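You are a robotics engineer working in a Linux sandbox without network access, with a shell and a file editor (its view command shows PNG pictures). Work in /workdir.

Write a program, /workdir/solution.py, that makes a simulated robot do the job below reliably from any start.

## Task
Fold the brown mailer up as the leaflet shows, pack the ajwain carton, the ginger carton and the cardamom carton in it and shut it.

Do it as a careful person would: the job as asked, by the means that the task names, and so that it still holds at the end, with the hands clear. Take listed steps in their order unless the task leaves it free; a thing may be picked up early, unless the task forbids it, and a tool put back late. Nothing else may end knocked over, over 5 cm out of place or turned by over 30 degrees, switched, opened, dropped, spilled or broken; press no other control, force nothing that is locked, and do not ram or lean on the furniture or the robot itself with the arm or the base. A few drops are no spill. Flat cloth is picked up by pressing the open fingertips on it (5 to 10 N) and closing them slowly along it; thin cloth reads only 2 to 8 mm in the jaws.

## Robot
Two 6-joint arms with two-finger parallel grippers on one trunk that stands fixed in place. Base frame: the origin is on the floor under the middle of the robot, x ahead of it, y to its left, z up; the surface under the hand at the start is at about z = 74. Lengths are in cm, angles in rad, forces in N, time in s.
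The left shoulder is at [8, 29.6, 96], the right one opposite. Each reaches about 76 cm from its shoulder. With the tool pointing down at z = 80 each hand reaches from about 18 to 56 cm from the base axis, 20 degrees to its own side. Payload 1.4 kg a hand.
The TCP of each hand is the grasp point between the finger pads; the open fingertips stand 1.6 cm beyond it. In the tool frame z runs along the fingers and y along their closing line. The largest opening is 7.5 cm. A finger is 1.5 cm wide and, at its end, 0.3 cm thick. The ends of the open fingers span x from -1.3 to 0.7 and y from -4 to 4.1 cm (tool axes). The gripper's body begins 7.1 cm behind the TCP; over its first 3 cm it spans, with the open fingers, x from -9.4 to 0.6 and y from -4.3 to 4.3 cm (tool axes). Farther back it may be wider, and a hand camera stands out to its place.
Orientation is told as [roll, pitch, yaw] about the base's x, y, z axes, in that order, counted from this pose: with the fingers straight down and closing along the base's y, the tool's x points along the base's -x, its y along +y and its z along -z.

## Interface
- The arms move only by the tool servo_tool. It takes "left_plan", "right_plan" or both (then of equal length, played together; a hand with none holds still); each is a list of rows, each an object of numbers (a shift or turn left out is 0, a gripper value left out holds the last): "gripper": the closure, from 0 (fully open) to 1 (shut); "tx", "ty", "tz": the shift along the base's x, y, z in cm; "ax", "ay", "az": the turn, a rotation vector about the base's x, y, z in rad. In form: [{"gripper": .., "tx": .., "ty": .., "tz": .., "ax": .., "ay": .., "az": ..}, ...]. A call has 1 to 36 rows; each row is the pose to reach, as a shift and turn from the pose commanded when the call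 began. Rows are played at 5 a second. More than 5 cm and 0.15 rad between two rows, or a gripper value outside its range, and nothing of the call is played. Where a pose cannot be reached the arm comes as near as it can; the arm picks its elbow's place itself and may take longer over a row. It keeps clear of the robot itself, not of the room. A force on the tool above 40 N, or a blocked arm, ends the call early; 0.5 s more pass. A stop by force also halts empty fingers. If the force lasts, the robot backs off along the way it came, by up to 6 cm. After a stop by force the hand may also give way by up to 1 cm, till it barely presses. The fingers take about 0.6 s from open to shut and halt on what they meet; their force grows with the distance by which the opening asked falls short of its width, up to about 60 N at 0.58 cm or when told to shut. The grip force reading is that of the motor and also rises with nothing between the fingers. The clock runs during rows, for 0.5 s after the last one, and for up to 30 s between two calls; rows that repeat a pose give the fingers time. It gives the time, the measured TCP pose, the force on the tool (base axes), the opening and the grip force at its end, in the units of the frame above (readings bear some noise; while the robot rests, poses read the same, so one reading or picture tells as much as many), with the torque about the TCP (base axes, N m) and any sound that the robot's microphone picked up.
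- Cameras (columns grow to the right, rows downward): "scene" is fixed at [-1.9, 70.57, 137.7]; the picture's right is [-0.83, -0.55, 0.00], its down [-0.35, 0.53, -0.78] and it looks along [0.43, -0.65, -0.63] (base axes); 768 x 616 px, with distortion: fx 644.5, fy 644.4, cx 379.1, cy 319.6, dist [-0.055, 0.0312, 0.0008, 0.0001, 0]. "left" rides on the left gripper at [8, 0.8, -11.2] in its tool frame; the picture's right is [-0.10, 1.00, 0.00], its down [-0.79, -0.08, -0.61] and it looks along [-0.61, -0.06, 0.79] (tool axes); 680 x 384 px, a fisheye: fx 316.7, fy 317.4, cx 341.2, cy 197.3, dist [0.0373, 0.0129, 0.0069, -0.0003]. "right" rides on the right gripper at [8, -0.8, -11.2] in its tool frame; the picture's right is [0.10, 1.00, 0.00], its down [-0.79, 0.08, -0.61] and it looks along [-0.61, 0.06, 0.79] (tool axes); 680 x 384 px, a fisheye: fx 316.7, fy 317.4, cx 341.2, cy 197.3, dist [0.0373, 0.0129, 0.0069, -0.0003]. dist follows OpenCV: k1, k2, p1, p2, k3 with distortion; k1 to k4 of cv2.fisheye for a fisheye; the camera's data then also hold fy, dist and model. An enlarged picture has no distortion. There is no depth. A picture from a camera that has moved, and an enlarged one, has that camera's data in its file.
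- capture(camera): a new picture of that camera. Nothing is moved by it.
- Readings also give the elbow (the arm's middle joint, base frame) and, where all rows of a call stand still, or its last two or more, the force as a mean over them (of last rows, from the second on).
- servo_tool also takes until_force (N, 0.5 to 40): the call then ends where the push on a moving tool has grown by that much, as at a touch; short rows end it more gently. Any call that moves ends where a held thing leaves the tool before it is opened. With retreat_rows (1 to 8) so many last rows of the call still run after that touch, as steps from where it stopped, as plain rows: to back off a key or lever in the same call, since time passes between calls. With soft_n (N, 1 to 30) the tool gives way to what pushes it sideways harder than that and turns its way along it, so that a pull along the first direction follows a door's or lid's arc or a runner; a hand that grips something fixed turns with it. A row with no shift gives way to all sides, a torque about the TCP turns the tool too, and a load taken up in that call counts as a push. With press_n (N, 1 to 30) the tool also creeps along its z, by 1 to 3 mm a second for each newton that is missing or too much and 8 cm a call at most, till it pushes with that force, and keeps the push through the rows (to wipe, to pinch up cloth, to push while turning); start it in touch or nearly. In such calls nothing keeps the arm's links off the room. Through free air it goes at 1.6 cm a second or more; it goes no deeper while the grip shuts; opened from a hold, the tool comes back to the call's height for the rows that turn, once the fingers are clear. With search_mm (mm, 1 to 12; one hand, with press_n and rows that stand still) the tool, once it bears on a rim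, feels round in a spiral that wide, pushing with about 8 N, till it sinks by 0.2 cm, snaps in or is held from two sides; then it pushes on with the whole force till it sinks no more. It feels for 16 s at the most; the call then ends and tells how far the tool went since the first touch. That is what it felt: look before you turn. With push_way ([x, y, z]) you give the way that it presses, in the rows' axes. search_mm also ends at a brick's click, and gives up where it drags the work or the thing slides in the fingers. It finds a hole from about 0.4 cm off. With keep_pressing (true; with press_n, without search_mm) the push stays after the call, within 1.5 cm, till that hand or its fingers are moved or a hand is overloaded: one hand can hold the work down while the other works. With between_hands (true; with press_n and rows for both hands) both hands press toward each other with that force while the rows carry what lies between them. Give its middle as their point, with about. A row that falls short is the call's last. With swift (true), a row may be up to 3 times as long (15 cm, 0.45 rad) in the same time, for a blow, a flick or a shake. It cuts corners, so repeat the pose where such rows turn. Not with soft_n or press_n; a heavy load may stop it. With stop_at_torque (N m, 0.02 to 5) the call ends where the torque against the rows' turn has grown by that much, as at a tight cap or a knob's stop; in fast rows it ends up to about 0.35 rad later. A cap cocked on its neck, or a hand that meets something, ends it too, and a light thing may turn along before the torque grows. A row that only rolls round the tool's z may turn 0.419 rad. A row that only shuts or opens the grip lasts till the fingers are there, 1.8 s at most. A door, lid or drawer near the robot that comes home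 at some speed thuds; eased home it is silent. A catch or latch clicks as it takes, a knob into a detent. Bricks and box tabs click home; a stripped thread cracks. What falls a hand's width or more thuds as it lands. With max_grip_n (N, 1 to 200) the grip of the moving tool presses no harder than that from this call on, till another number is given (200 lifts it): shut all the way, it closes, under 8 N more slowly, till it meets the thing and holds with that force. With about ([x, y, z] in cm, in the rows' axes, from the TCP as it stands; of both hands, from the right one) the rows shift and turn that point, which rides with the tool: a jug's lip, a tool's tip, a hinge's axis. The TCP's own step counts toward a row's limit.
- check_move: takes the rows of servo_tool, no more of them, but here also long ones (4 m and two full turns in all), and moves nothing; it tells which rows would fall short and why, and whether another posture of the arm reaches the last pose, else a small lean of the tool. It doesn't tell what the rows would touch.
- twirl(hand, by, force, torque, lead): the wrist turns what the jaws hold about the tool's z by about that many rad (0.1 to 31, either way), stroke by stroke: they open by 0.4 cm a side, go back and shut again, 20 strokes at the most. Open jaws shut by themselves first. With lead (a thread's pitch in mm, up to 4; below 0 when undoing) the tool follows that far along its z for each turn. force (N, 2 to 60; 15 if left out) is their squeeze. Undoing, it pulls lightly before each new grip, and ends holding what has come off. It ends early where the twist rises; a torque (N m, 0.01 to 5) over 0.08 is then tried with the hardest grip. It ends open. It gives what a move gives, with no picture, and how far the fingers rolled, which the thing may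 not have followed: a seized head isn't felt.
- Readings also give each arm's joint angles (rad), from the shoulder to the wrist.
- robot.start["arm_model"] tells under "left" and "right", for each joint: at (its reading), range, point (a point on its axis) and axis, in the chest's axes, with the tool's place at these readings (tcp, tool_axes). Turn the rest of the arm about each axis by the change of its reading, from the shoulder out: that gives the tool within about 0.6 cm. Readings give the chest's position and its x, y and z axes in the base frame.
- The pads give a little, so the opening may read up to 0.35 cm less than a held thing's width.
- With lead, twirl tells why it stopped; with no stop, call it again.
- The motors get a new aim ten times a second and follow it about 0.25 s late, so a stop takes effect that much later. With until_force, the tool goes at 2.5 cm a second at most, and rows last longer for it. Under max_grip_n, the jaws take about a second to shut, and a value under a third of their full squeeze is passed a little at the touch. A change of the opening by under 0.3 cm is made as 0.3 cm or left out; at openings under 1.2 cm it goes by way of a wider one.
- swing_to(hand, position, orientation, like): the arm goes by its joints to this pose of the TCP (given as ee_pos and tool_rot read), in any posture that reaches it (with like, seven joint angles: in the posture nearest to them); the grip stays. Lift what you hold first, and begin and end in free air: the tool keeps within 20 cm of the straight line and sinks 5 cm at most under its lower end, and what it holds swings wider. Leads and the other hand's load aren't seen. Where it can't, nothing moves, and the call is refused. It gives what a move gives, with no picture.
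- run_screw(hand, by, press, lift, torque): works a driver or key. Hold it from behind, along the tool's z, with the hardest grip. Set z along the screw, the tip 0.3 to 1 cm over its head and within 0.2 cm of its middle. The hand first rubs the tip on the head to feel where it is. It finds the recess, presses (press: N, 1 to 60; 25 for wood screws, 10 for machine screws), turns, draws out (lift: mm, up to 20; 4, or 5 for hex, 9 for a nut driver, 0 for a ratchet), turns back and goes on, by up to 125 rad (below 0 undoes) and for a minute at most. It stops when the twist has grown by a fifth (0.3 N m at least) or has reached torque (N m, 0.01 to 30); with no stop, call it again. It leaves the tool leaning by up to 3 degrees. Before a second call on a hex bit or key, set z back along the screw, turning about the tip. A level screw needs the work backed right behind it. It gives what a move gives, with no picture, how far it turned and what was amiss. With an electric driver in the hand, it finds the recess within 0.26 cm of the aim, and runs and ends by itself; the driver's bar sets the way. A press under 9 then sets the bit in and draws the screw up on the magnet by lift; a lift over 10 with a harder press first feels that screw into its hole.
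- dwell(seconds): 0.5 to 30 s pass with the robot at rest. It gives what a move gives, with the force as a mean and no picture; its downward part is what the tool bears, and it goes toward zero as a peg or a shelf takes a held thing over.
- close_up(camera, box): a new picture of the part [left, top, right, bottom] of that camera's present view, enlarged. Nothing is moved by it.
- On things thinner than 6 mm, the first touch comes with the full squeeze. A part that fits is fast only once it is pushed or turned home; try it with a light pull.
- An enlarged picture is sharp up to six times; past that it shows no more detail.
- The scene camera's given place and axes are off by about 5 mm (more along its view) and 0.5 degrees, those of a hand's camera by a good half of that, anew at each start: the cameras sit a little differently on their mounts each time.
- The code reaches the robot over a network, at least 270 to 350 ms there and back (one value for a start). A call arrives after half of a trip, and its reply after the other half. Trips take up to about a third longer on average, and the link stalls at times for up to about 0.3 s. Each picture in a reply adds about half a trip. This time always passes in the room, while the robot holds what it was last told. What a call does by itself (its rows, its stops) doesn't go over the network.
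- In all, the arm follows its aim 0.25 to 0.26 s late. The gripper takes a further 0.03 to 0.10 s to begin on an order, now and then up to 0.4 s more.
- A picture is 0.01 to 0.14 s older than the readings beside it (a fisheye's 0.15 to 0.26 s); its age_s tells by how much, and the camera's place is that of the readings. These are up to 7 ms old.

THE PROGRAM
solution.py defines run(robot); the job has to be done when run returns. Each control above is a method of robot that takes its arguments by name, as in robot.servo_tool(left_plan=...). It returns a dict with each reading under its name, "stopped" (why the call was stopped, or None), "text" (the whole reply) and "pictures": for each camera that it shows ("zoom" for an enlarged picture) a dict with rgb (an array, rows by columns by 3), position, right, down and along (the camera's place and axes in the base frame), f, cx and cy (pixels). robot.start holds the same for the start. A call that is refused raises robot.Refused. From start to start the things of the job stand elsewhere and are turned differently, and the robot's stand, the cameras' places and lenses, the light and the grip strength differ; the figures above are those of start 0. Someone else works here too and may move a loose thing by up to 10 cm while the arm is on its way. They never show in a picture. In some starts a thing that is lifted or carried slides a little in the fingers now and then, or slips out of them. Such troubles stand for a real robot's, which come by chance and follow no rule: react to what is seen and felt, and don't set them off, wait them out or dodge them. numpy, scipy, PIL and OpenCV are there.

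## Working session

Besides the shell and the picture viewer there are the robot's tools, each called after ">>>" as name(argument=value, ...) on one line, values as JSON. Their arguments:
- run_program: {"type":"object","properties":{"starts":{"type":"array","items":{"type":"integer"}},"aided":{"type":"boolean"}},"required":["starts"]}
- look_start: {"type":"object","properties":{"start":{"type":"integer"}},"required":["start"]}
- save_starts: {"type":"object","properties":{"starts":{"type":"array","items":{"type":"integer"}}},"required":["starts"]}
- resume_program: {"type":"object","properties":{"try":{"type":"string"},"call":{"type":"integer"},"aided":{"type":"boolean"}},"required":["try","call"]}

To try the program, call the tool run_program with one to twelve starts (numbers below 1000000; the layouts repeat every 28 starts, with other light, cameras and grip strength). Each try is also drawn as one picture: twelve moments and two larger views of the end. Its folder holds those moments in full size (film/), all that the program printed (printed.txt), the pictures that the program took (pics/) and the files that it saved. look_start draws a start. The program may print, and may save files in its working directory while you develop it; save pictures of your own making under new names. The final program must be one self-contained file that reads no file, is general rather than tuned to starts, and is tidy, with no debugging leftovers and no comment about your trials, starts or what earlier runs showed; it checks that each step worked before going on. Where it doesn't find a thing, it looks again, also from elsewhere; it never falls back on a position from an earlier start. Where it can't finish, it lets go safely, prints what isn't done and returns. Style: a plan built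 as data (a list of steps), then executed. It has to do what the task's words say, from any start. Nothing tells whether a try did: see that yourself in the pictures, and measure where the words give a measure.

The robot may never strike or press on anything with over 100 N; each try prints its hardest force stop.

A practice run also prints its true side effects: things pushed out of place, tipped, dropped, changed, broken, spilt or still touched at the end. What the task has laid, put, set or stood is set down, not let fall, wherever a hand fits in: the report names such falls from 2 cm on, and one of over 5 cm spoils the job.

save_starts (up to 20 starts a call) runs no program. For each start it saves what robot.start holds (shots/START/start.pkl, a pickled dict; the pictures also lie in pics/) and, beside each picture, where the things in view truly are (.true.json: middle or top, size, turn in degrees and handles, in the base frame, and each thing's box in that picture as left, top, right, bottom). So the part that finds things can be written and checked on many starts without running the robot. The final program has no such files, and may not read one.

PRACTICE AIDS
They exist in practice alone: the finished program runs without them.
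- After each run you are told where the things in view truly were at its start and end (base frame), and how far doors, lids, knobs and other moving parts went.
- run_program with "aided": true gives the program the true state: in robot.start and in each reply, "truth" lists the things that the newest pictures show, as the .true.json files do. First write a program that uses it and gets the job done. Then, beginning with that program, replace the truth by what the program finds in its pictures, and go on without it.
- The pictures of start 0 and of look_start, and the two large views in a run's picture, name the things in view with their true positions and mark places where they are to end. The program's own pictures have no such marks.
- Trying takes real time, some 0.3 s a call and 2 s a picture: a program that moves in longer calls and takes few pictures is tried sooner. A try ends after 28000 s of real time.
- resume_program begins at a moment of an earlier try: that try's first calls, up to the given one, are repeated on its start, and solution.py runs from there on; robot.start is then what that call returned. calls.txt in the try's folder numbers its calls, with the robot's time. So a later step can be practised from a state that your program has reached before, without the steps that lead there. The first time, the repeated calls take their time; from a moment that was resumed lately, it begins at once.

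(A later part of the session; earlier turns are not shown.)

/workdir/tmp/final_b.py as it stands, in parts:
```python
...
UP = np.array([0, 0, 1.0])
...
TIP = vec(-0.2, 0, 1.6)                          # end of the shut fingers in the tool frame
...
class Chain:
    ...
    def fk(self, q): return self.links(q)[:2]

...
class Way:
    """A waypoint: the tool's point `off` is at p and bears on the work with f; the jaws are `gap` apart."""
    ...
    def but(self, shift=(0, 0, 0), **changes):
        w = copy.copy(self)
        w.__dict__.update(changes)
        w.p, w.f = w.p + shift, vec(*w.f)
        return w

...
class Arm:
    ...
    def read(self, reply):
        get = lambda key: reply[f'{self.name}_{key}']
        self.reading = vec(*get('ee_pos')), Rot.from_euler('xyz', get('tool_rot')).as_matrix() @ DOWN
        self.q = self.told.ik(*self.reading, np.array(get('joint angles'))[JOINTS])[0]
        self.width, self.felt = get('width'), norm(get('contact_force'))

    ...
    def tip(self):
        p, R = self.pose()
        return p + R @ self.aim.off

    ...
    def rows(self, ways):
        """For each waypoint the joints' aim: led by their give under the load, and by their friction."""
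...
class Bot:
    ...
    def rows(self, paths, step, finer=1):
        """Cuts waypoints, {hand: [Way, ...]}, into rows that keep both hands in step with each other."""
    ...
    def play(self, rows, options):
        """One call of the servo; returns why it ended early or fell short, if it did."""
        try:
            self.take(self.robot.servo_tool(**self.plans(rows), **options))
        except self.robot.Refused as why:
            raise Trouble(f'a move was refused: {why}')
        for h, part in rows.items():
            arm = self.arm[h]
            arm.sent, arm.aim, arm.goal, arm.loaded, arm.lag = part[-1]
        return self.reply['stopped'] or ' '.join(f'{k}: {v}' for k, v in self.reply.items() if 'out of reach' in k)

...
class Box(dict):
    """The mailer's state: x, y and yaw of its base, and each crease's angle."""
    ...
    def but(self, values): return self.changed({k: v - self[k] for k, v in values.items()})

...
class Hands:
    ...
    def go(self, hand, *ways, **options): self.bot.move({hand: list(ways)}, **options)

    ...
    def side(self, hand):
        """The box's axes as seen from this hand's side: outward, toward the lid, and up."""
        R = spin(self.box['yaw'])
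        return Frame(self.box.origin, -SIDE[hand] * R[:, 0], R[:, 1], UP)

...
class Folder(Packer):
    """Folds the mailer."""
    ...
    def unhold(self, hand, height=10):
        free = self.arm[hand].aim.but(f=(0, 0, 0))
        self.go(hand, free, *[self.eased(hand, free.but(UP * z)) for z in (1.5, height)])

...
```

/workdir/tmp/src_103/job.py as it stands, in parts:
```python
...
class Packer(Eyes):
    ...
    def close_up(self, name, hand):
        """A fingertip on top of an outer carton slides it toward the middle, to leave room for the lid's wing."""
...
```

View /workdir/runs/111_start209/film.png

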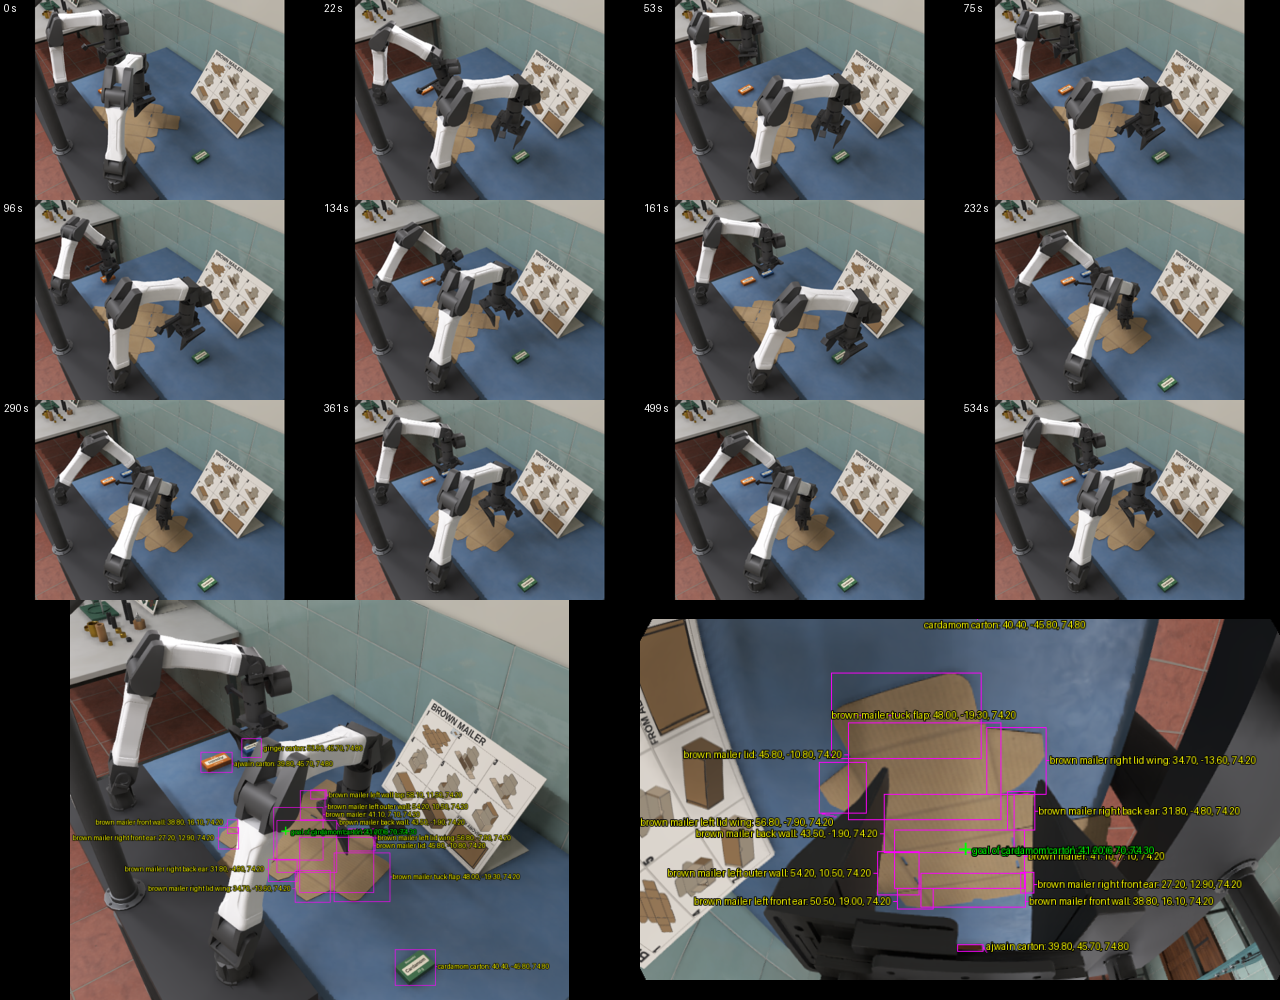

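View /workdir/runs/111_start200/film.png

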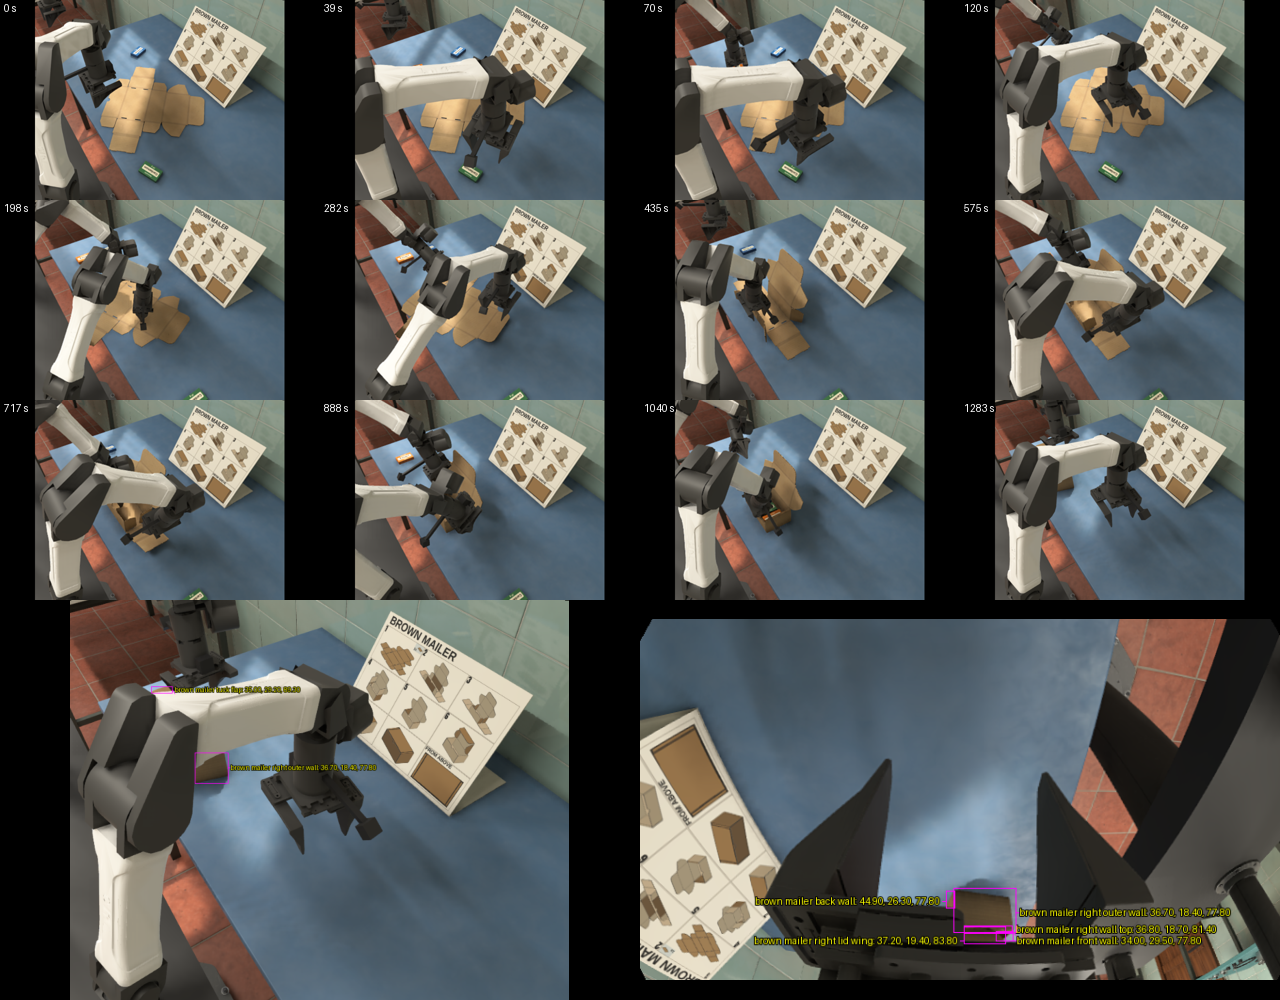

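```bash
cd /workdir; awk '/^class Folder/{p=1} /def fold_ear/{p=0} p' src/job.py | sed -n 1,70p; awk '/def side_arc/{p=1} /def pin/{p=0} p' src/job.py
```

```text
class Folder(Packer):
    """Folds the mailer."""
    def drag(self, goal, spots, posture):
        """Two fingertips press on the card at their spots, and take the box to the goal."""
        by = {k: goal[k] - self.box[k] for k in ('x', 'y', 'yaw')}
        stages = [self.box.changed({k: d * t for k, d in by.items()}) for t in np.linspace(0, 1, 9)]
        paths = {}
        for h, spot in spots.items():
            P = np.array([b.point('base', *spot, CARD + 0.1) for b in stages])
            heading = np.gradient(P, axis=0)
            pull = 5.5 * heading / (norm(heading, axis=1)[:, None] + 0.02) - 10 * UP
            paths[h] = [self.eased(h, Way(p, posture(h, p), 0, f)) for p, f in zip(P, pull)]
        self.bot.move({h: [self.eased(h, p[0].but(UP * z, f=(0, 0, 0))) for z in (10, 2)] for h, p in paths.items()})
        self.bot.move({h: [p[0].but(f=(0, 0, 0)), p[0].but(f=-10 * UP)] + p for h, p in paths.items()}, step=1.5, hold=2)
        self.bot.move({h: [p[-1].but(UP * z, f=(0, 0, -f), p=self.arm[h].tip()) for z, f in ((0, 6), (0.5, 0), (10, 0))]
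                       for h, p in paths.items()})
        self.box = goal

    def place(self, x, y, yaw, slack):
        """Slides the flat blank to this pose, with a hand on either side of its middle."""
        for _ in range(6):
            by = np.clip(1.1 * wrap(yaw - self.box['yaw']), -68, 68)
            if norm(self.box.origin[:2] - (x, y)) < 1.5 * slack and abs(by) < 6 * slack: return
            goal = self.box.changed(dict(yaw=by))
            goal = goal.changed(dict(zip('xy', vec(x, y, 0) + spin(yaw) @ vec(0, 3, 0) - goal.point('base', 0, 3))))
            spots = {h: (0, 3) + (spin(-self.box['yaw'] - by / 2) @ vec(0, 12 * SIDE[h], 0))[:2] for h in HANDS}
            self.drag(goal, spots, lambda h, p: stance(h, 12, np.interp(p[0], (22, 30, 44, 60), (-14, 0, 0, 26)), 55))
            self.look()
        raise Trouble('the blank does not slide to its place')

    def lay_across(self, slack=1):
        """Turns the blank so that one hand has its front wall, and the other its lid."""
        side = 1 if cosd(self.box['yaw']) < 0 else -1
        self.place(self.home[0] + 1, 7 * side, -90 - 70 * side, slack)

    def keep_across(self):
        if self.box['back'] < 30: self.lay_across(2)

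    def hands(self):
        """The hand on the front wall's side, and the hand on the lid's."""
        return HANDS if cosd(self.box['yaw']) < 0 else HANDS[::-1]

    def by_front(self, hand, box, gap, height, lean=17):
        """The jaws astride the front wall, toward this hand's end of it."""
        u = SIDE[hand] * spin(box['yaw'])[:, 0]
        return Way(box.point('base', -4 * SIDE[hand], -5.7, height), tool(tand(lean) * u - UP, -u), gap)

    def clasp(self, hand, lean=35, height=5.3, via=()):
        """This hand takes the box by its front wall."""
        way = lambda gap, z: self.by_front(hand, self.box, gap, z, lean)
        self.go(hand, *via, self.eased(hand, way(5, 11)), way(5, height))
        if not self.squeeze(hand, way(0, height), 30, CARD): raise Trouble('the jaws missed the front wall')

    def unclasp(self, hand):
        way = self.arm[hand].aim.but(gap=4.5)
        self.go(hand, way, hold=2, max_grip_n=200)
        self.go(hand, self.eased(hand, way.but(UP * 6)))

    def by_corner(self, hand): return self.side(hand).way((15, -7, 14), stance(hand, 20, 0, 85))

    def round_lid(self, hand):
        """The way of the hand on the lid's side to the base, past the raised lid."""
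        F = crease(self.box, 'front')
        return [self.eased(hand, F.way(p, F.tool((0, -tand(lean), -1), (0, 1, 0))))
                for *p, lean in ((-27, 17, 20, 0), (-5, 17, 20, 0), (-5.5, 4, 13, 12))]

    def turn_to_face(self):
        """Takes the box by its front wall and turns it till that wall faces the robot."""
        hand, by = self.hands()[1], self.home - [self.box[k] for k in ('x', 'y', 'yaw')]
        by[2] = wrap(by[2])
    def side_arc(self, hand, *knots):
        S, F = self.side(hand), crease(self.box, f'{hand} outer')
        return self.arc(F, -2.8, knots, lambda a: S.tool((-sind(55), tand(np.interp(a, (15, 70), (17, 40))), -cosd(55)), (0, -1, 0)))

    def start_side(self, hand):
        """The other hand tips the box up by its front; a finger gets under the side's flap, and bends it up a little."""
        S, holder, R = self.side(hand), OTHER[hand], self.side_arc(hand, (0, 0, 0, 0), (0, 0, 0, 0))[0].R
        under = lambda u, z: S.way((u, -2.8, z), R, 0)
        self.go(hand, under(26, 14), under(28, 9), under(27.5, 1))
        self.clasp(holder, LEAN, 5, [self.by_corner(holder)])
        self.go(holder, self.by_front(holder, self.box, 0, 7.3), hold=1)
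        self.go(hand, under(27, 0.5), under(23.7, 0.5), step=0.8)
        self.go(holder, self.by_front(holder, self.box, 0, 5.1), step=1, hold=1)
        self.unclasp(holder)
        self.steady(holder)
        self.go(hand, *self.side_arc(hand, (2, 13.9, 0, 0), (14, 13.8, 1, 0), (48, 13.6, 1, 0)), step=2.5, hold=10)
        trace(self, 'bent')
        self.go(hand, *self.side_arc(hand, (48, 13.6, 1, 0), (6, 13.8, 0, 0)), under(28, 2), under(28, 9), self.beside(hand), step=2.5)
        self.unsteady(holder)

    def fold_side(self, hand):
        self.steady(OTHER[hand])
        if self.box[f'{hand} outer'] < 80: self.roll_side(hand)
        else: self.go(hand, self.beside(hand), self.on_wall(hand, 4).but(self.side(hand).d(0, -3, 8)), self.on_wall(hand, 4))
        self.go(OTHER[hand], self.arm[OTHER[hand]].aim.but(f=-9 * UP))
        locked = self.lock_side(hand)
        self.unsteady(OTHER[hand])
        if not locked: raise Trouble(f'the tabs of the {hand} side did not click')
        self.box = self.box.but({f'{hand} top': 90, f'{hand} inner': 90, 'front': 89, 'back': 89})

    def true_up(self, hand):
        """The open jaws go round the lid's wing, and the far finger draws the back wall upright."""
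        S = self.side(hand)
        R = S.tool((-1, -0.03, -0.7), (0, 0.1, 1))
        way = lambda u, v, z, push=0: S.way((u, v, z), R, GAPE, (0, -push, 0), pad(R, S.d(0, 1, 0), GAPE))
        behind = S.of(self.box.but(dict(lid=-14)).point('lid', 0, 19.5))[1] + 3
        self.steady(OTHER[hand])
        self.go(hand, self.beside(hand), way(18.5, behind, 15), way(9.8, behind, 9.8))
        self.go(hand, way(9.8, 6, 9.8, 1), step=0.8, hold=4)
        trace(self, 'nudged')
        self.go(hand, way(9.8, 9.8, 9.8), way(18.5, 10, 15), self.beside(hand))
        self.unsteady(OTHER[hand])

    def roll_side(self, hand):
        """A finger raises the side, and the jaws roll its inner wall over the ears."""
        S, F, outer = self.side(hand), crease(self.box, f'{hand} outer'), self.box[f'{hand} outer']
        R = lambda tilt: S.tool((-sind(tilt), tand(40), -cosd(tilt)), (0, -1, 0))
        knots = ((115, 5.9, 50, 1), (140, 5.7, 28, 6.5), (165, 5.5, 15, 7.5), (190, 5.5, 10, 7.2),
                 (215, 5.5, 5, 5.6), (238, 5.6, 0, 4), (255, 5.7, 0, 2.6))
        if self.box[f'{hand} top'] < 25:
            ways = self.side_arc(hand, (0.45 * outer, 13.6, 0, 0), (outer + 6, 13.8, 1, 0), (100, 13.6, 1, 0))
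            self.go(hand, ways[0].but(S.d(4.5, 0, 11)), ways[0].but(S.d(4.5, 0, 0.5)))
            self.go(hand, ways[0], step=1.2)
        else:
            ways = self.arc(F, -2.8, ((outer - 25, 6, 0, 0), (outer + 10, 6, 2, 0), (90, 6, 2, 0)),
                            lambda a: R(np.interp(a, (30, 90), (62, 24))), GAPE)
            ways, knots = [w.but(off=pad(w.R, S.d(1, 0, -1), GAPE)) for w in ways], knots[3:]
            self.go(hand, ways[0].but(S.d(4, 0, 1)))
        self.go(hand, *ways, step=2.5)
        trace(self, 'up')
        for angle, r, tilt, gap in knots:
            Q = turn(vec(0, -np.radians(angle), 0))
            p = vec(9.5, 2.8, 7.9) + Q @ vec(r, 0, -0.5)
            self.go(hand, S.way(p, R(tilt), gap, Q @ vec(0, 0, 2.4 * (angle < 200)), pad(R(tilt), S.d(-1, 0, 0), gap)), step=1.5)
            if norm(self.arm[hand].tip() - self.arm[hand].aim.p) > 3: raise Trouble(f'the {hand} inner wall has caught')
        trace(self, 'rolled')

    def on_wall(self, hand, gap, press=0, pull=0):
        """The jaws astride a side wall, their roots over its top, or pressing on it and pulling it outward."""
        S = self.side(hand)
        return S.way((9.4, -2.3, 7.7 if press else 8.7), S.tool((0, tand(40), -1), (0, -1, 0)), gap, (pull, 0, -press), (0.5, 0, -5.9))

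    def lock_side(self, hand):
        """The jaws squeeze the inner wall home, and the root of a finger presses its tabs into their slots."""
        S, arm, clicks = self.side(hand), self.arm[hand], self.bot.clicks
        foot = lambda *a: self.on_wall(hand, *a)
        self.go(hand, foot(2.6))
        for _ in range(8):
            self.go(hand, foot(0), hold=7)
            home = arm.width < 1.1
            self.go(hand, foot(arm.width + 0.5), hold=3)
            if home: break
        for gap, f in ((1.35, 16), (0, 20), (1.35, 20), (0, 24), (1.35, 24)):
            self.go(hand, foot(gap, 0, 4), foot(gap, f, 4), hold=6)
            log(f'  pressed {f} ' + ang(self, hand), *(f'{a.felt:.0f}' for a in self.arm.values()))
            if self.bot.clicks > clicks: break
        self.go(hand, foot(1.4, 22), hold=3)
        log(f'  home ' + ang(self, hand))
        self.go(hand, foot(1.4), foot(4), hold=2)
        self.go(hand, foot(4).but(S.d(0, -3, 8)), foot(4).but(S.d(12, -5, 11)))
        return self.bot.clicks > clicks
```

```bash
cd /workdir && cat tmp/mont.py | head -20; ls runs/111_start209/pics | grep png | tr '\n' ' '; echo; ls runs/111_start200/pics | grep png | tail -44 | tr '\n' ' '; echo; tail -75 runs/111_start200/calls.txt | sed 's/servo_tool/S/;s/capture/C/' | tr '\n' ';'; echo; tail -150 runs/111_start209/calls.txt | sed 's/servo_tool/S/;s/capture/C/;s/ s / /' | tr '\n' ';' | cut -c1-1500
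```

```text
import cv2,numpy as np,json,pickle
for k in range(2):
    ims=[]
    for s in range(k*14,k*14+14):
        im=cv2.imread(f'shots/{s}/pics/000_scene.png'); im=cv2.resize(im,(480,385),interpolation=cv2.INTER_AREA)
        cv2.putText(im,str(s),(5,25),0,0.9,(0,255,255),2); ims.append(im)
    while len(ims)<16: ims.append(ims[0]*0)
    cv2.imwrite(f'tmp/m{k}.jpg',np.vstack([np.hstack(ims[i*4:i*4+4]) for i in range(4)]))
for s in range(28):
    t={}
    for c in ['scene','left','right']:
        for x in json.load(open(f'shots/{s}/pics/000_{c}.true.json'))['things']: t[x['name']]=x
    d=pickle.load(open(f'shots/{s}/start.pkl','rb'))
    o=f'{s} '
    for n,x in t.items():
        if 'size' in x: o+=f"| {n[:6] if 'inside' not in n else 'in'} {x.get('centre',x.get('top'))} {x['size']} {x['yaw']} "
    print(o.replace(', ',','))
000_left.png 000_right.png 000_scene.png 002_scene.png 003_left.png 004_right.png 006_left.png 009_left.png 011_left.png 014_left.png 016_left.png 019_left.png 021_left.png 025_right.png 028_right.png 030_right.png 033_right.png 035_right.png 038_right.png 040_right.png 043_scene.png 044_scene.png 046_left.png 047_right.png 050_left.png 053_left.png 057_left.png 058_scene.png 061_left.png 073_left.png 083_left.png 087_left.png 088_right.png 092_left.png 095_left.png 096_scene.png 099_left.png 110_left.png 119_left.png 123_left.png 124_right.png 127_right.png 131_right.png 132_scene.png 135_right.png 145_right.png 154_right.png 158_left.png 159_right.png 165_left.png 166_right.png 172_left.png 173_right.png 179_left.png 180_right.png 186_left.png 187_right.png 193_left.png 194_right.png 200_left.png 201_right.png 205_left.png 206_right.png 212_left.png 213_right.png 219_left.png 220_right.png 225_left.png 226_right.png 232_left.png 233_right.png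 239_left.png 240_right.png 245_left.png 246_right.png 251_left.png 252_right.png 257_left.png 258_right.png 264_left.png 265_right.png 271_left.png 272_right.png 277_left.png 278_right.png 284_left.png 285_right.png 290_left.png 291_right.png 296_left.png 297_right.png 302_left.png 303_right.png 309_left.png 310_right.png 315_left.png 316_right.png 322_left.png 323_right.png 328_left.png 329_right.png 335_left.png 336_right.png 
481_left.png 482_right.png 486_left.png 492_left.png 494_left.png 503_left.png 504_right.png 513_right.png 521_right.png 523_right.png 531_left.png 532_right.png 534_left.png 535_right.png 537_left.png 538_right.png 554_left.png 555_right.png 557_left.png 558_right.png 574_left.png 575_right.png 577_left.png 578_right.png 594_left.png 595_right.png 597_left.png 598_right.png 627_left.png 628_right.png 630_left.png 631_right.png 635_left.png 636_right.png 638_left.png 639_right.png 643_left.png 644_right.png 646_left.png 647_right.png 651_left.png 652_right.png 654_left.png 655_right.png 
526 1145.3 s S;527 1147.0 s S;528 1151.8 s S;529 1159.1 s S;530 1161.5 s S;531 1163.0 s S;532 1164.6 s S;533 1167.7 s S;534 1169.2 s S;535 1170.3 s S;536 1172.0 s S;537 1175.8 s S;538 1176.1 s C;539 1176.6 s C;540 1178.5 s S;541 1178.9 s C;542 1179.3 s C;543 1185.3 s S;544 1186.9 s S;545 1188.2 s S;546 1189.4 s S;547 1191.2 s S;548 1192.8 s S;549 1196.3 s S;550 1197.5 s S;551 1198.8 s S;552 1200.0 s S;553 1201.6 s S;554 1203.1 s S;555 1204.9 s S;556 1206.5 s S;557 1208.0 s S;558 1212.1 s S;559 1213.3 s S;560 1214.5 s S;561 1215.8 s S;562 1217.8 s S;563 1220.0 s S;564 1221.4 s S;565 1223.9 s S;566 1225.5 s S;567 1234.3 s dwell;568 1237.5 s S;569 1241.4 s S;570 1241.7 s C;571 1242.2 s C;572 1244.2 s S;573 1244.5 s C;574 1245.0 s C;575 1248.9 s S;576 1250.3 s S;577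 1252.1 s S;578 1252.5 s C;579 1253.0 s C;580 1255.1 s S;581 1255.4 s C;582 1255.9 s C;583 1260.0 s S;584 1261.5 s S;585 1263.3 s S;586 1263.6 s C;587 1264.1 s C;588 1266.1 s S;589 1266.4 s C;590 1266.8 s C;591 1270.9 s S;592 1272.3 s S;593 1274.1 s S;594 1274.4 s C;595 1274.9 s C;596 1276.8 s S;597 1277.2 s C;598 1277.7 s C;599 1281.5 s S;600 1283.0 s S;
146 223.6 C;147 227.3 S;148 231.5 S;149 233.8 S;150 235.9 S;151 236.3 C;152 236.8 C;153 240.3 S;154 244.5 S;155 246.8 S;156 249.0 S;157 249.4 C;158 249.9 C;159 253.3 S;160 257.6 S;161 260.0 S;162 262.2 S;163 262.6 C;164 263.1 C;165 266.5 S;166 270.9 S;167 273.2 S;168 275.3 S;169 275.6 C;170 276.2 C;171 278.4 S;172 279.9 S;173 281.1 S;174 281.6 C;175 282.1 C;176 285.5 S;177 289.8 S;178 292.2 S;179 294.3 S;180 294.6 C;181 295.1 C;182 298.6 S;183 303.0 S;184 305.5 S;185 307.7 S;186 308.0 C;187 308.5 C;188 311.9 S;189 316.3 S;190 318.6 S;191 320.8 S;192 321.1 C;193 321.6 C;194 324.9 S;195 329.3 S;196 331.7 S;197 333.9 S;198 334.2 C;199 334.8 C;200 338.2 S;201 342.6 S;202 344.9 S;203 347.0 S;204 347.3 C;205 347.9 C;206 351.2 S;207 355.5 S;208 357.8 S;209 359.9 S;210 360.2 C;211 360.8 C;212 363.1 S;213 364.6 S;214 365.9 S;215 366.2 C;216 366.8 C;217 370.2 S;218 374.6 S;219 376.9 S;220 379.1 S;221 379.4 C;222 379.9 C;223 383.4 S;224 387.6 S;225 389.9 S;226 392.0 S;227 392.6 C;228 393.1 C;229 396.5 S;230 400.8 S;231 403.2 S;232 405.5 S;233 405.9 C;234 406.4 C;235 409.9 S;236 414.2 S;237 416.4 S;238 418.6 S;239 418.9 C;240 419.5 C;241 422.9 S;242 427.1 S;243 429.4 S;244 431.5 S;245 431.9 C;246 432.4 C;247 435.9 S;248 440.1 S;249 442.5 S;250 444.6 S;251 445.0 C;252 445.6 C;253 447.8 S;254 449.3 S;255 450.6 S;256 451.0 C;257 451.5 C;258 455.0 S;259 459.3 S;260 461.6 S;261 463.6 S;262 464.0 C;263 464.6 C;264 468.2 S;265 472.6 S;266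 475.0 S;267 477.1 S;268 477.5 C;269 478.1 C;270 481.5 S;
```

```bash
cd /workdir && cat > tmp/sheet.py <<'EOF'
import sys
from PIL import Image, ImageDraw
d,out,cols=sys.argv[1],sys.argv[2],int(sys.argv[3]); names=sys.argv[4:]
w=1360//cols; h=w*384//680
W=Image.new('RGB',(w*cols,h*-(-len(names)//cols)))
for i,n in enumerate(names):
    im=Image.open(f'runs/{d}/pics/{n}.png').convert('RGB').resize((w,h)); ImageDraw.Draw(im).text((5,5),n,fill='yellow'); W.paste(im,((i%cols)*w,(i//cols)*h))
W.save(out)
EOF
python3 tmp/sheet.py 111_start209 tmp/a.png 3 158_left 159_right 165_left 166_right 172_left 173_right 179_left 180_right 186_left 328_left 335_left 336_right; python3 tmp/sheet.py 111_start200 tmp/b.png 3 531_left 532_right 535_right 538_right 594_left 595_right 597_left 598_right 627_left 628_right 630_left 631_right
```

```text
(no output)
```

View /workdir/tmp/a.png

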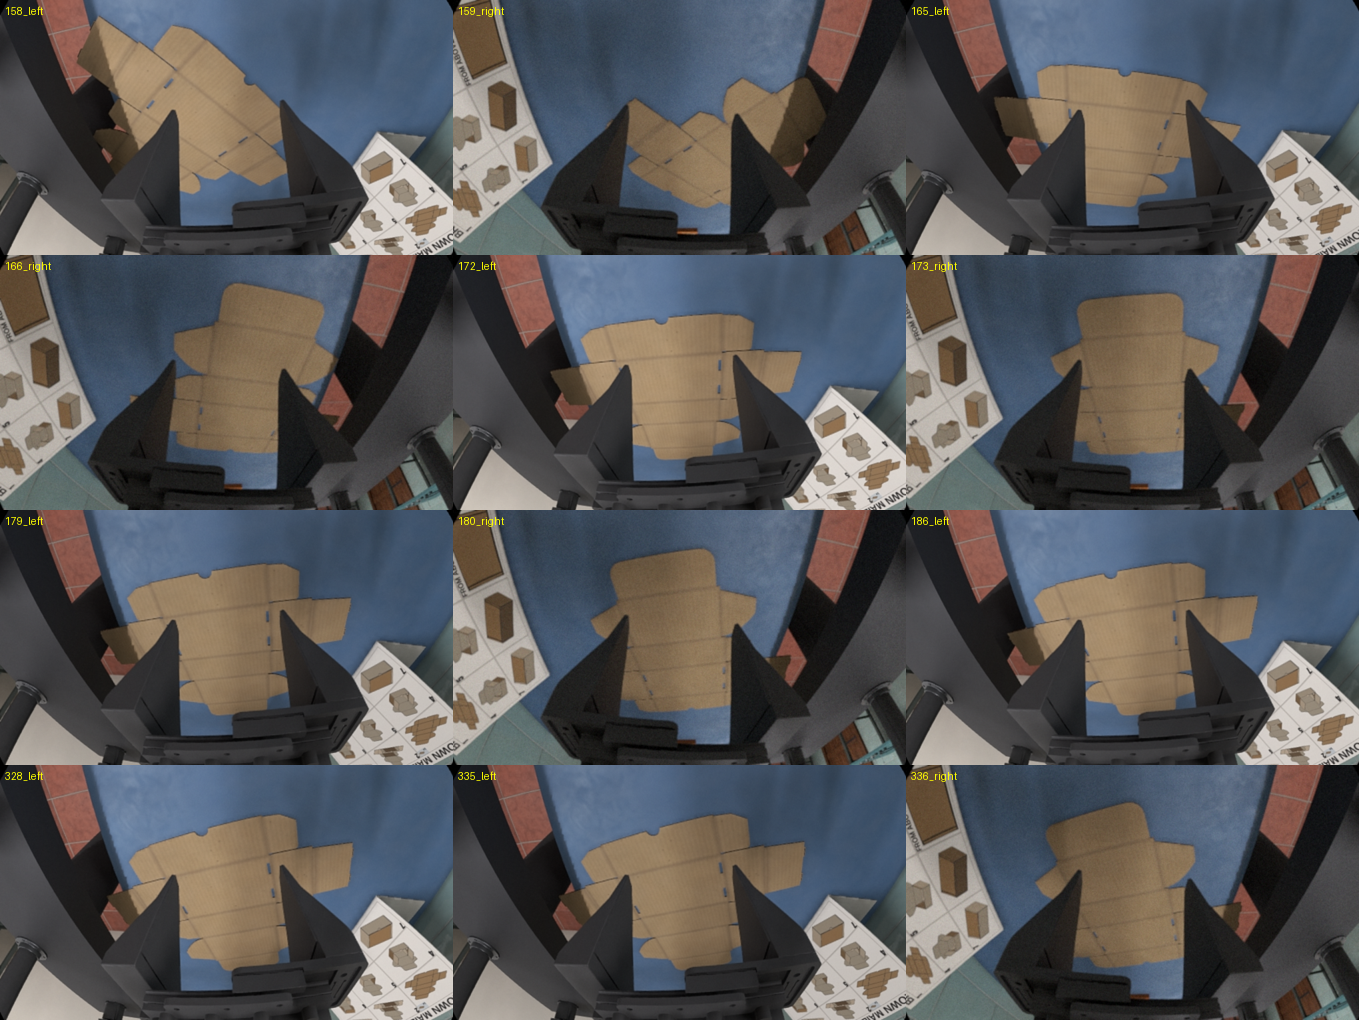

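View /workdir/tmp/b.png

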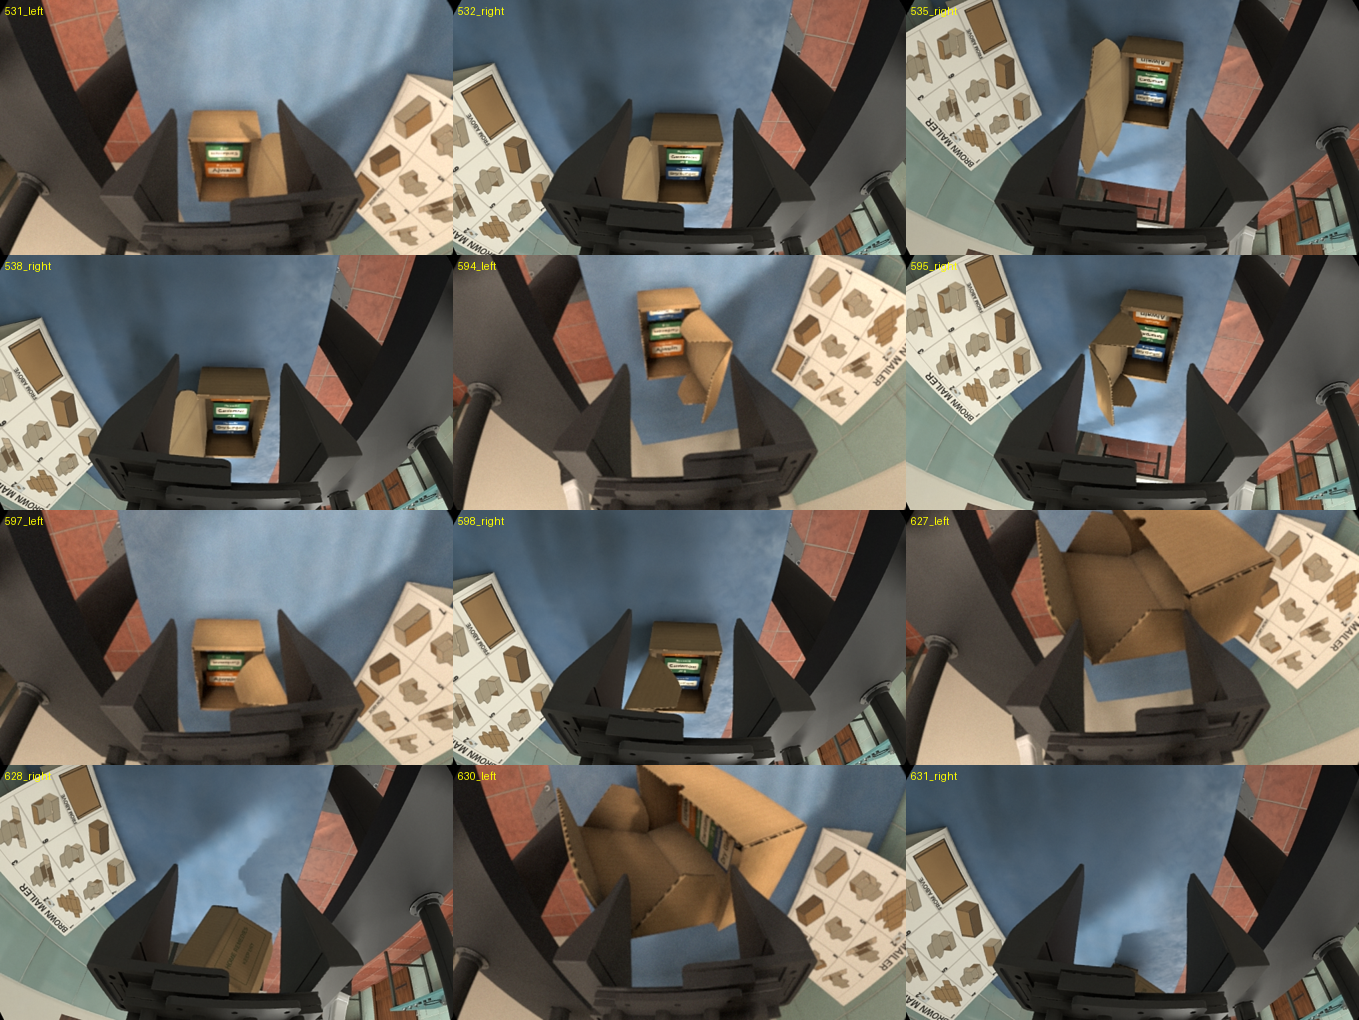

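```bash
cd /workdir && grep -n swing_to runs/111_start200/calls.txt; cat > solution.py <<'EOF'
import numpy as np
def run(robot):
    T = {}
    def show(r, tag):
        for c in ('left', 'right', 'scene'):
            for t in robot.capture(camera=c).get('truth', []): T[t['name']] = t
        robot.close_up(camera='left', box=[240, 100, 460, 260])
        print(tag, r['left_ee_pos'], r['left_tool_rot'], r['left_contact_force'], r['left_width'], r['right_ee_pos'])
        for n in ('', ' left wall top', ' left inner wall', ' left outer wall', ' left lid wing', ' lid', ' tuck flap'):
            t = T.get('brown mailer' + n, {}); print('  ', n, t.get('centre'), t.get('now'), t.get('tilt'), t.get('yaw'))
    show(robot.start, 'start')
    for i in range(3):
        show(robot.servo_tool(left_plan=[dict(tz=0.7 * k) for k in (1, 2, 3, 4)]), f'up{i}')
EOF
```

```text
183:183 314.2 s swing_to
184:184 315.2 s swing_to
```

>>> resume_program(try="111_start200", call=562, aided=true)

```text
start 200: the program ran to its end; ended at 1230 s after 19 calls; force stops 1, the hardest at 40 N; side effects: none; picture: runs/112_start200/film.png
truly, at the start (base frame, cm): brown mailer middle [45.7, 2.5, 74.1], turned -133.0 degrees; ajwain carton middle [41.1, 31.4, 74.8], turned 73.0 degrees; brown mailer inside top [45.9, 2.3, 74.3], turned -133.0 degrees; ginger carton middle [66.1, 34.0, 74.8], turned -157.0 degrees; cardamom carton middle [33.2, -29.0, 74.8], turned 112.0 degrees; brown mailer right front ear middle [30.8, 0.0, 74.1], turned to -0.0 degrees (shut 90.0, open 0.0); brown mailer right wall top middle [33.7, -10.3, 74.1], turned to 0.0 degrees (shut 90.0, open 0.0); brown mailer right inner wall middle [31.1, -13.1, 74.1], turned to 0.0 degrees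 (shut 90.0, open 0.0); brown mailer right outer wall middle [36.5, -7.4, 74.1], turned to -0.0 degrees (shut 90.0, open 0.0); brown mailer front wall middle [38.9, 8.9, 74.1], turned to 0.0 degrees (shut 90.0, open 0.0); brown mailer right back ear middle [44.2, -12.5, 74.1], turned to 0.0 degrees (shut 90.0, open 0.0); brown mailer back wall middle [52.5, -3.8, 74.1], turned to -0.0 degrees (shut 90.0, open 0.0); brown mailer right lid wing middle [51.3, -18.4, 74.1], turned to 0.0 degrees (shut 90.0, open 0.0); brown mailer left front ear middle [47.1, 17.6, 74.1], turned to -0.0 degrees (shut 90.0, open 0.0); brown mailer left outer wall middle [54.9, 12.4, 74.1], turned to -0.0 degrees (shut 90.0, open 0.0); brown mailer lid middle [59.2, -10.0, 74.1], turned to -0.0 degrees (shut 90.0, open 0.0)
truly, at the end (base frame, cm): brown mailer middle [38.1, 3.8, 74.1], turned -88.0 degrees; ajwain carton middle [38.3, -1.7, 75.1], turned 2.0 degrees; ginger carton middle [37.7, 9.6, 75.1], turned -178.0 degrees; cardamom carton middle [38.0, 3.8, 75.1], turned -179.0 degrees; brown mailer left wall top middle [37.8, 13.3, 81.4], turned to 94.2 degrees (shut 90.0, open 0.0); brown mailer lid middle [38.4, 3.8, 83.2], turned to 70.8 degrees (shut 90.0, open 0.0); brown mailer left lid wing middle [37.3, 12.4, 80.6], turned to 90.7 degrees (shut 90.0, open 0.0); brown mailer tuck flap middle [33.0, 3.6, 81.6], turned to 104.2 degrees (shut 90.0, open 0.0); brown mailer right lid wing middle [37.9, -4.9, 80.6], turned to 91.9 degrees (shut 90.0, open 0.0); brown mailer right wall top middle [38.4, -5.7, 81.4], turned to 90.9 degrees (shut 90.0, open 0.0); brown mailer left front ear middle [34.7, 13.2, 77.7], turned to 89.5 degrees (shut 90.0, open 0.0); brown mailer left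 outer wall middle [37.8, 13.6, 77.8], turned to 89.7 degrees (shut 90.0, open 0.0); brown mailer left inner wall middle [37.8, 12.9, 77.8], turned to 85.3 degrees (shut 90.0, open 0.0); brown mailer front wall middle [32.4, 3.6, 77.8], turned to 89.9 degrees (shut 90.0, open 0.0); brown mailer right outer wall middle [38.4, -6.1, 77.8], turned to 89.6 degrees (shut 90.0, open 0.0); brown mailer back wall middle [43.7, 4.0, 77.8], turned to 91.0 degrees (shut 90.0, open 0.0)
truly, parts that move: brown mailer right front ear turns from 90 (shut) to 0 (open) degrees: -0 at the start, -56.1 to 162.4 on the way, 89.5 at the end; brown mailer right wall top turns from 90 (shut) to 0 (open) degrees: 0 at the start, 0 to 99.4 on the way, 90.9 at the end; brown mailer right inner wall turns from 90 (shut) to 0 (open) degrees: 0 at the start, 0 to 109.9 on the way, 88.6 at the end; brown mailer right outer wall turns from 90 (shut) to 0 (open) degrees: -0 at the start, -0 to 90.4 on the way, 89.6 at the end; brown mailer front wall turns from 90 (shut) to 0 (open) degrees: 0 at the start, 0 to 154.5 on the way, 89.9 at the end; brown mailer right back ear turns from 90 (shut) to 0 (open) degrees: 0 at the start, -73.6 to 155.1 on the way, 89.5 at the end; brown mailer back wall turns from 90 (shut) to 0 (open) degrees: -0 at the start, -0 to 159.8 on the way, 91 at the end; brown mailer right lid wing turns from 90 (shut) to 0 (open) degrees: 0 at the start, 0 to 154.1 on the way, 91.9 at the end
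start [37.55, 10.97, 82.66] [-0.75, -0.044, 0.035] [0.1, -1.2, 19.9] 0.0 [36.68, -0.95, 84.43]
    [40.7, 0.2, 74.1] None 0 -92.0
    left wall top [41.1, 9.7, 81.4] 94.8 None None
    left inner wall [41.1, 9.4, 77.8] 85.5 None None
    left outer wall [41.1, 10.1, 77.8] 89.7 None None
    left lid wing [40.5, 8.9, 80.6] 90.7 None None
    lid [40.9, 0.2, 83.2] 70.8 None None
    tuck flap [35.5, 0.5, 81.6] 104.2 None None
up0 [37.0, 11.62, 82.89] [-0.695, -0.029, 0.037] [4.2, -3.3, 8.2] 0.0 [36.36, -0.78, 84.46]
    [40.2, 0.9, 74.2] None 0 -92.0
    left wall top [40.6, 10.4, 81.4] 94.2 None None
    left inner wall [40.5, 10.0, 77.8] 85.3 None None
    left outer wall [40.6, 10.7, 77.8] 89.6 None None
    left lid wing [40.0, 9.6, 80.6] 90.7 None None
    lid [40.5, 0.9, 83.2] 70.9 None None
    tuck flap [35.1, 1.1, 81.5] 104.2 None None
up1 [34.75, 13.59, 83.16] [-0.565, 0.044, 0.033] [1.4, -2.3, 1.0] 0.0 [36.02, -0.95, 84.37]
    [38.3, 3.4, 74.1] None 0 -89.0
    left wall top [38.1, 12.9, 81.4] 94.2 None None
    left inner wall [38.1, 12.5, 77.8] 85.3 None None
    left outer wall [38.1, 13.2, 77.8] 89.6 None None
    left lid wing [37.6, 12.1, 80.6] 90.7 None None
    lid [38.6, 3.4, 83.2] 70.9 None None
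    tuck flap [33.2, 3.3, 81.5] 104.2 None None
up2 [33.78, 14.59, 84.7] [-0.505, 0.075, 0.03] [-0.5, 0.0, -3.5] 0.0 [35.99, -0.96, 84.34]
    [38.1, 3.8, 74.1] None 0 -88.0
    left wall top [37.8, 13.3, 81.4] 94.2 None None
    left inner wall [37.8, 12.9, 77.8] 85.3 None None
    left outer wall [37.8, 13.6, 77.8] 89.7 None None
    left lid wing [37.3, 12.4, 80.6] 90.7 None None
    lid [38.4, 3.8, 83.2] 70.8 None None
    tuck flap [33.0, 3.6, 81.6] 104.2 None None
```

```bash
cd /workdir && cp tmp/final_b.py solution.py; ls runs/112_start200/pics | grep png | tr '\n' ' '; python3 - <<'EOF'
import glob
from PIL import Image
f=sorted(glob.glob('/workdir/runs/112_start200/pics/*zoom*.png'))
print(f)
W=Image.new('RGB',(1360,990))
for i,n in enumerate(f[:4]): W.paste(Image.open(n).convert('RGB').resize((680,495)),((i%2)*680,(i//2)*495))
W.save('/workdir/tmp/a.png')
EOF
```

```text
623_left.png 624_right.png 625_scene.png 626_zoom.png 628_left.png 629_right.png 630_scene.png 631_zoom.png 633_left.png 634_right.png 635_scene.png 636_zoom.png 638_left.png 639_right.png 640_scene.png 641_zoom.png ['/workdir/runs/112_start200/pics/626_zoom.png', '/workdir/runs/112_start200/pics/631_zoom.png', '/workdir/runs/112_start200/pics/636_zoom.png', '/workdir/runs/112_start200/pics/641_zoom.png']
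```

View /workdir/tmp/a.png

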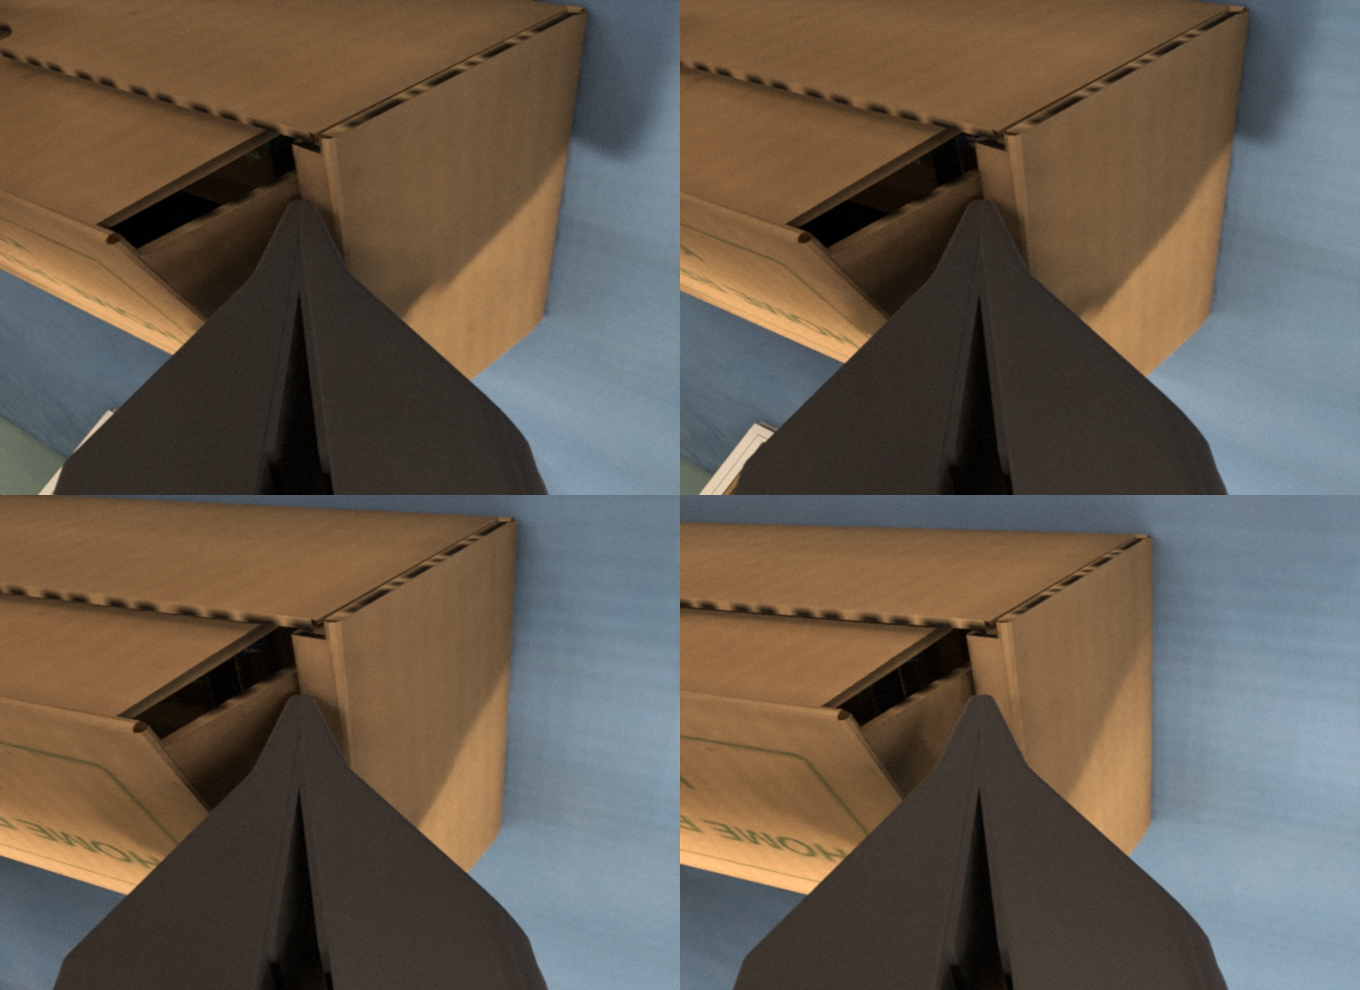

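```bash
cd /workdir && python3 - <<'EOF'
s=open('tmp/final_b.py').read()
s=s[:s.index('def run(robot)')]+'''def run(robot):
    T = {}
    job = Folder(robot); a = job.arm['left']; job.box = Box(40.7, 0.2, -92)
    def show(tag):
        r = job.bot.reply
        for c in ('left',):
            for t in robot.capture(camera=c).get('truth', []): T[t['name']] = t
        robot.close_up(camera='left', box=[240, 100, 460, 260])
        print(tag, np.round(a.tip(), 2), r['left_contact_force'], *[(n, t.get('centre'), t.get('now')) for n in (' left wall top', ' left inner wall', ' lid') for t in [T.get('brown mailer' + n, {})]])
    p, R = a.true.fk(a.q)
    way = Way(p + R @ TIP + UP * 0.2, R, 0, f=(0, 0, -19))
    a.sent, a.aim, a.goal, a.loaded, a.lag = a.rows([way])[-1]
    show('start')
    job.unhold('left', 3); show('unhold')
    job.go('left', a.aim.but(job.side('left').d(9, -2, 4))); show('left')
'''
open('solution.py','w').write(s)
EOF
```

```text
(no output)
```

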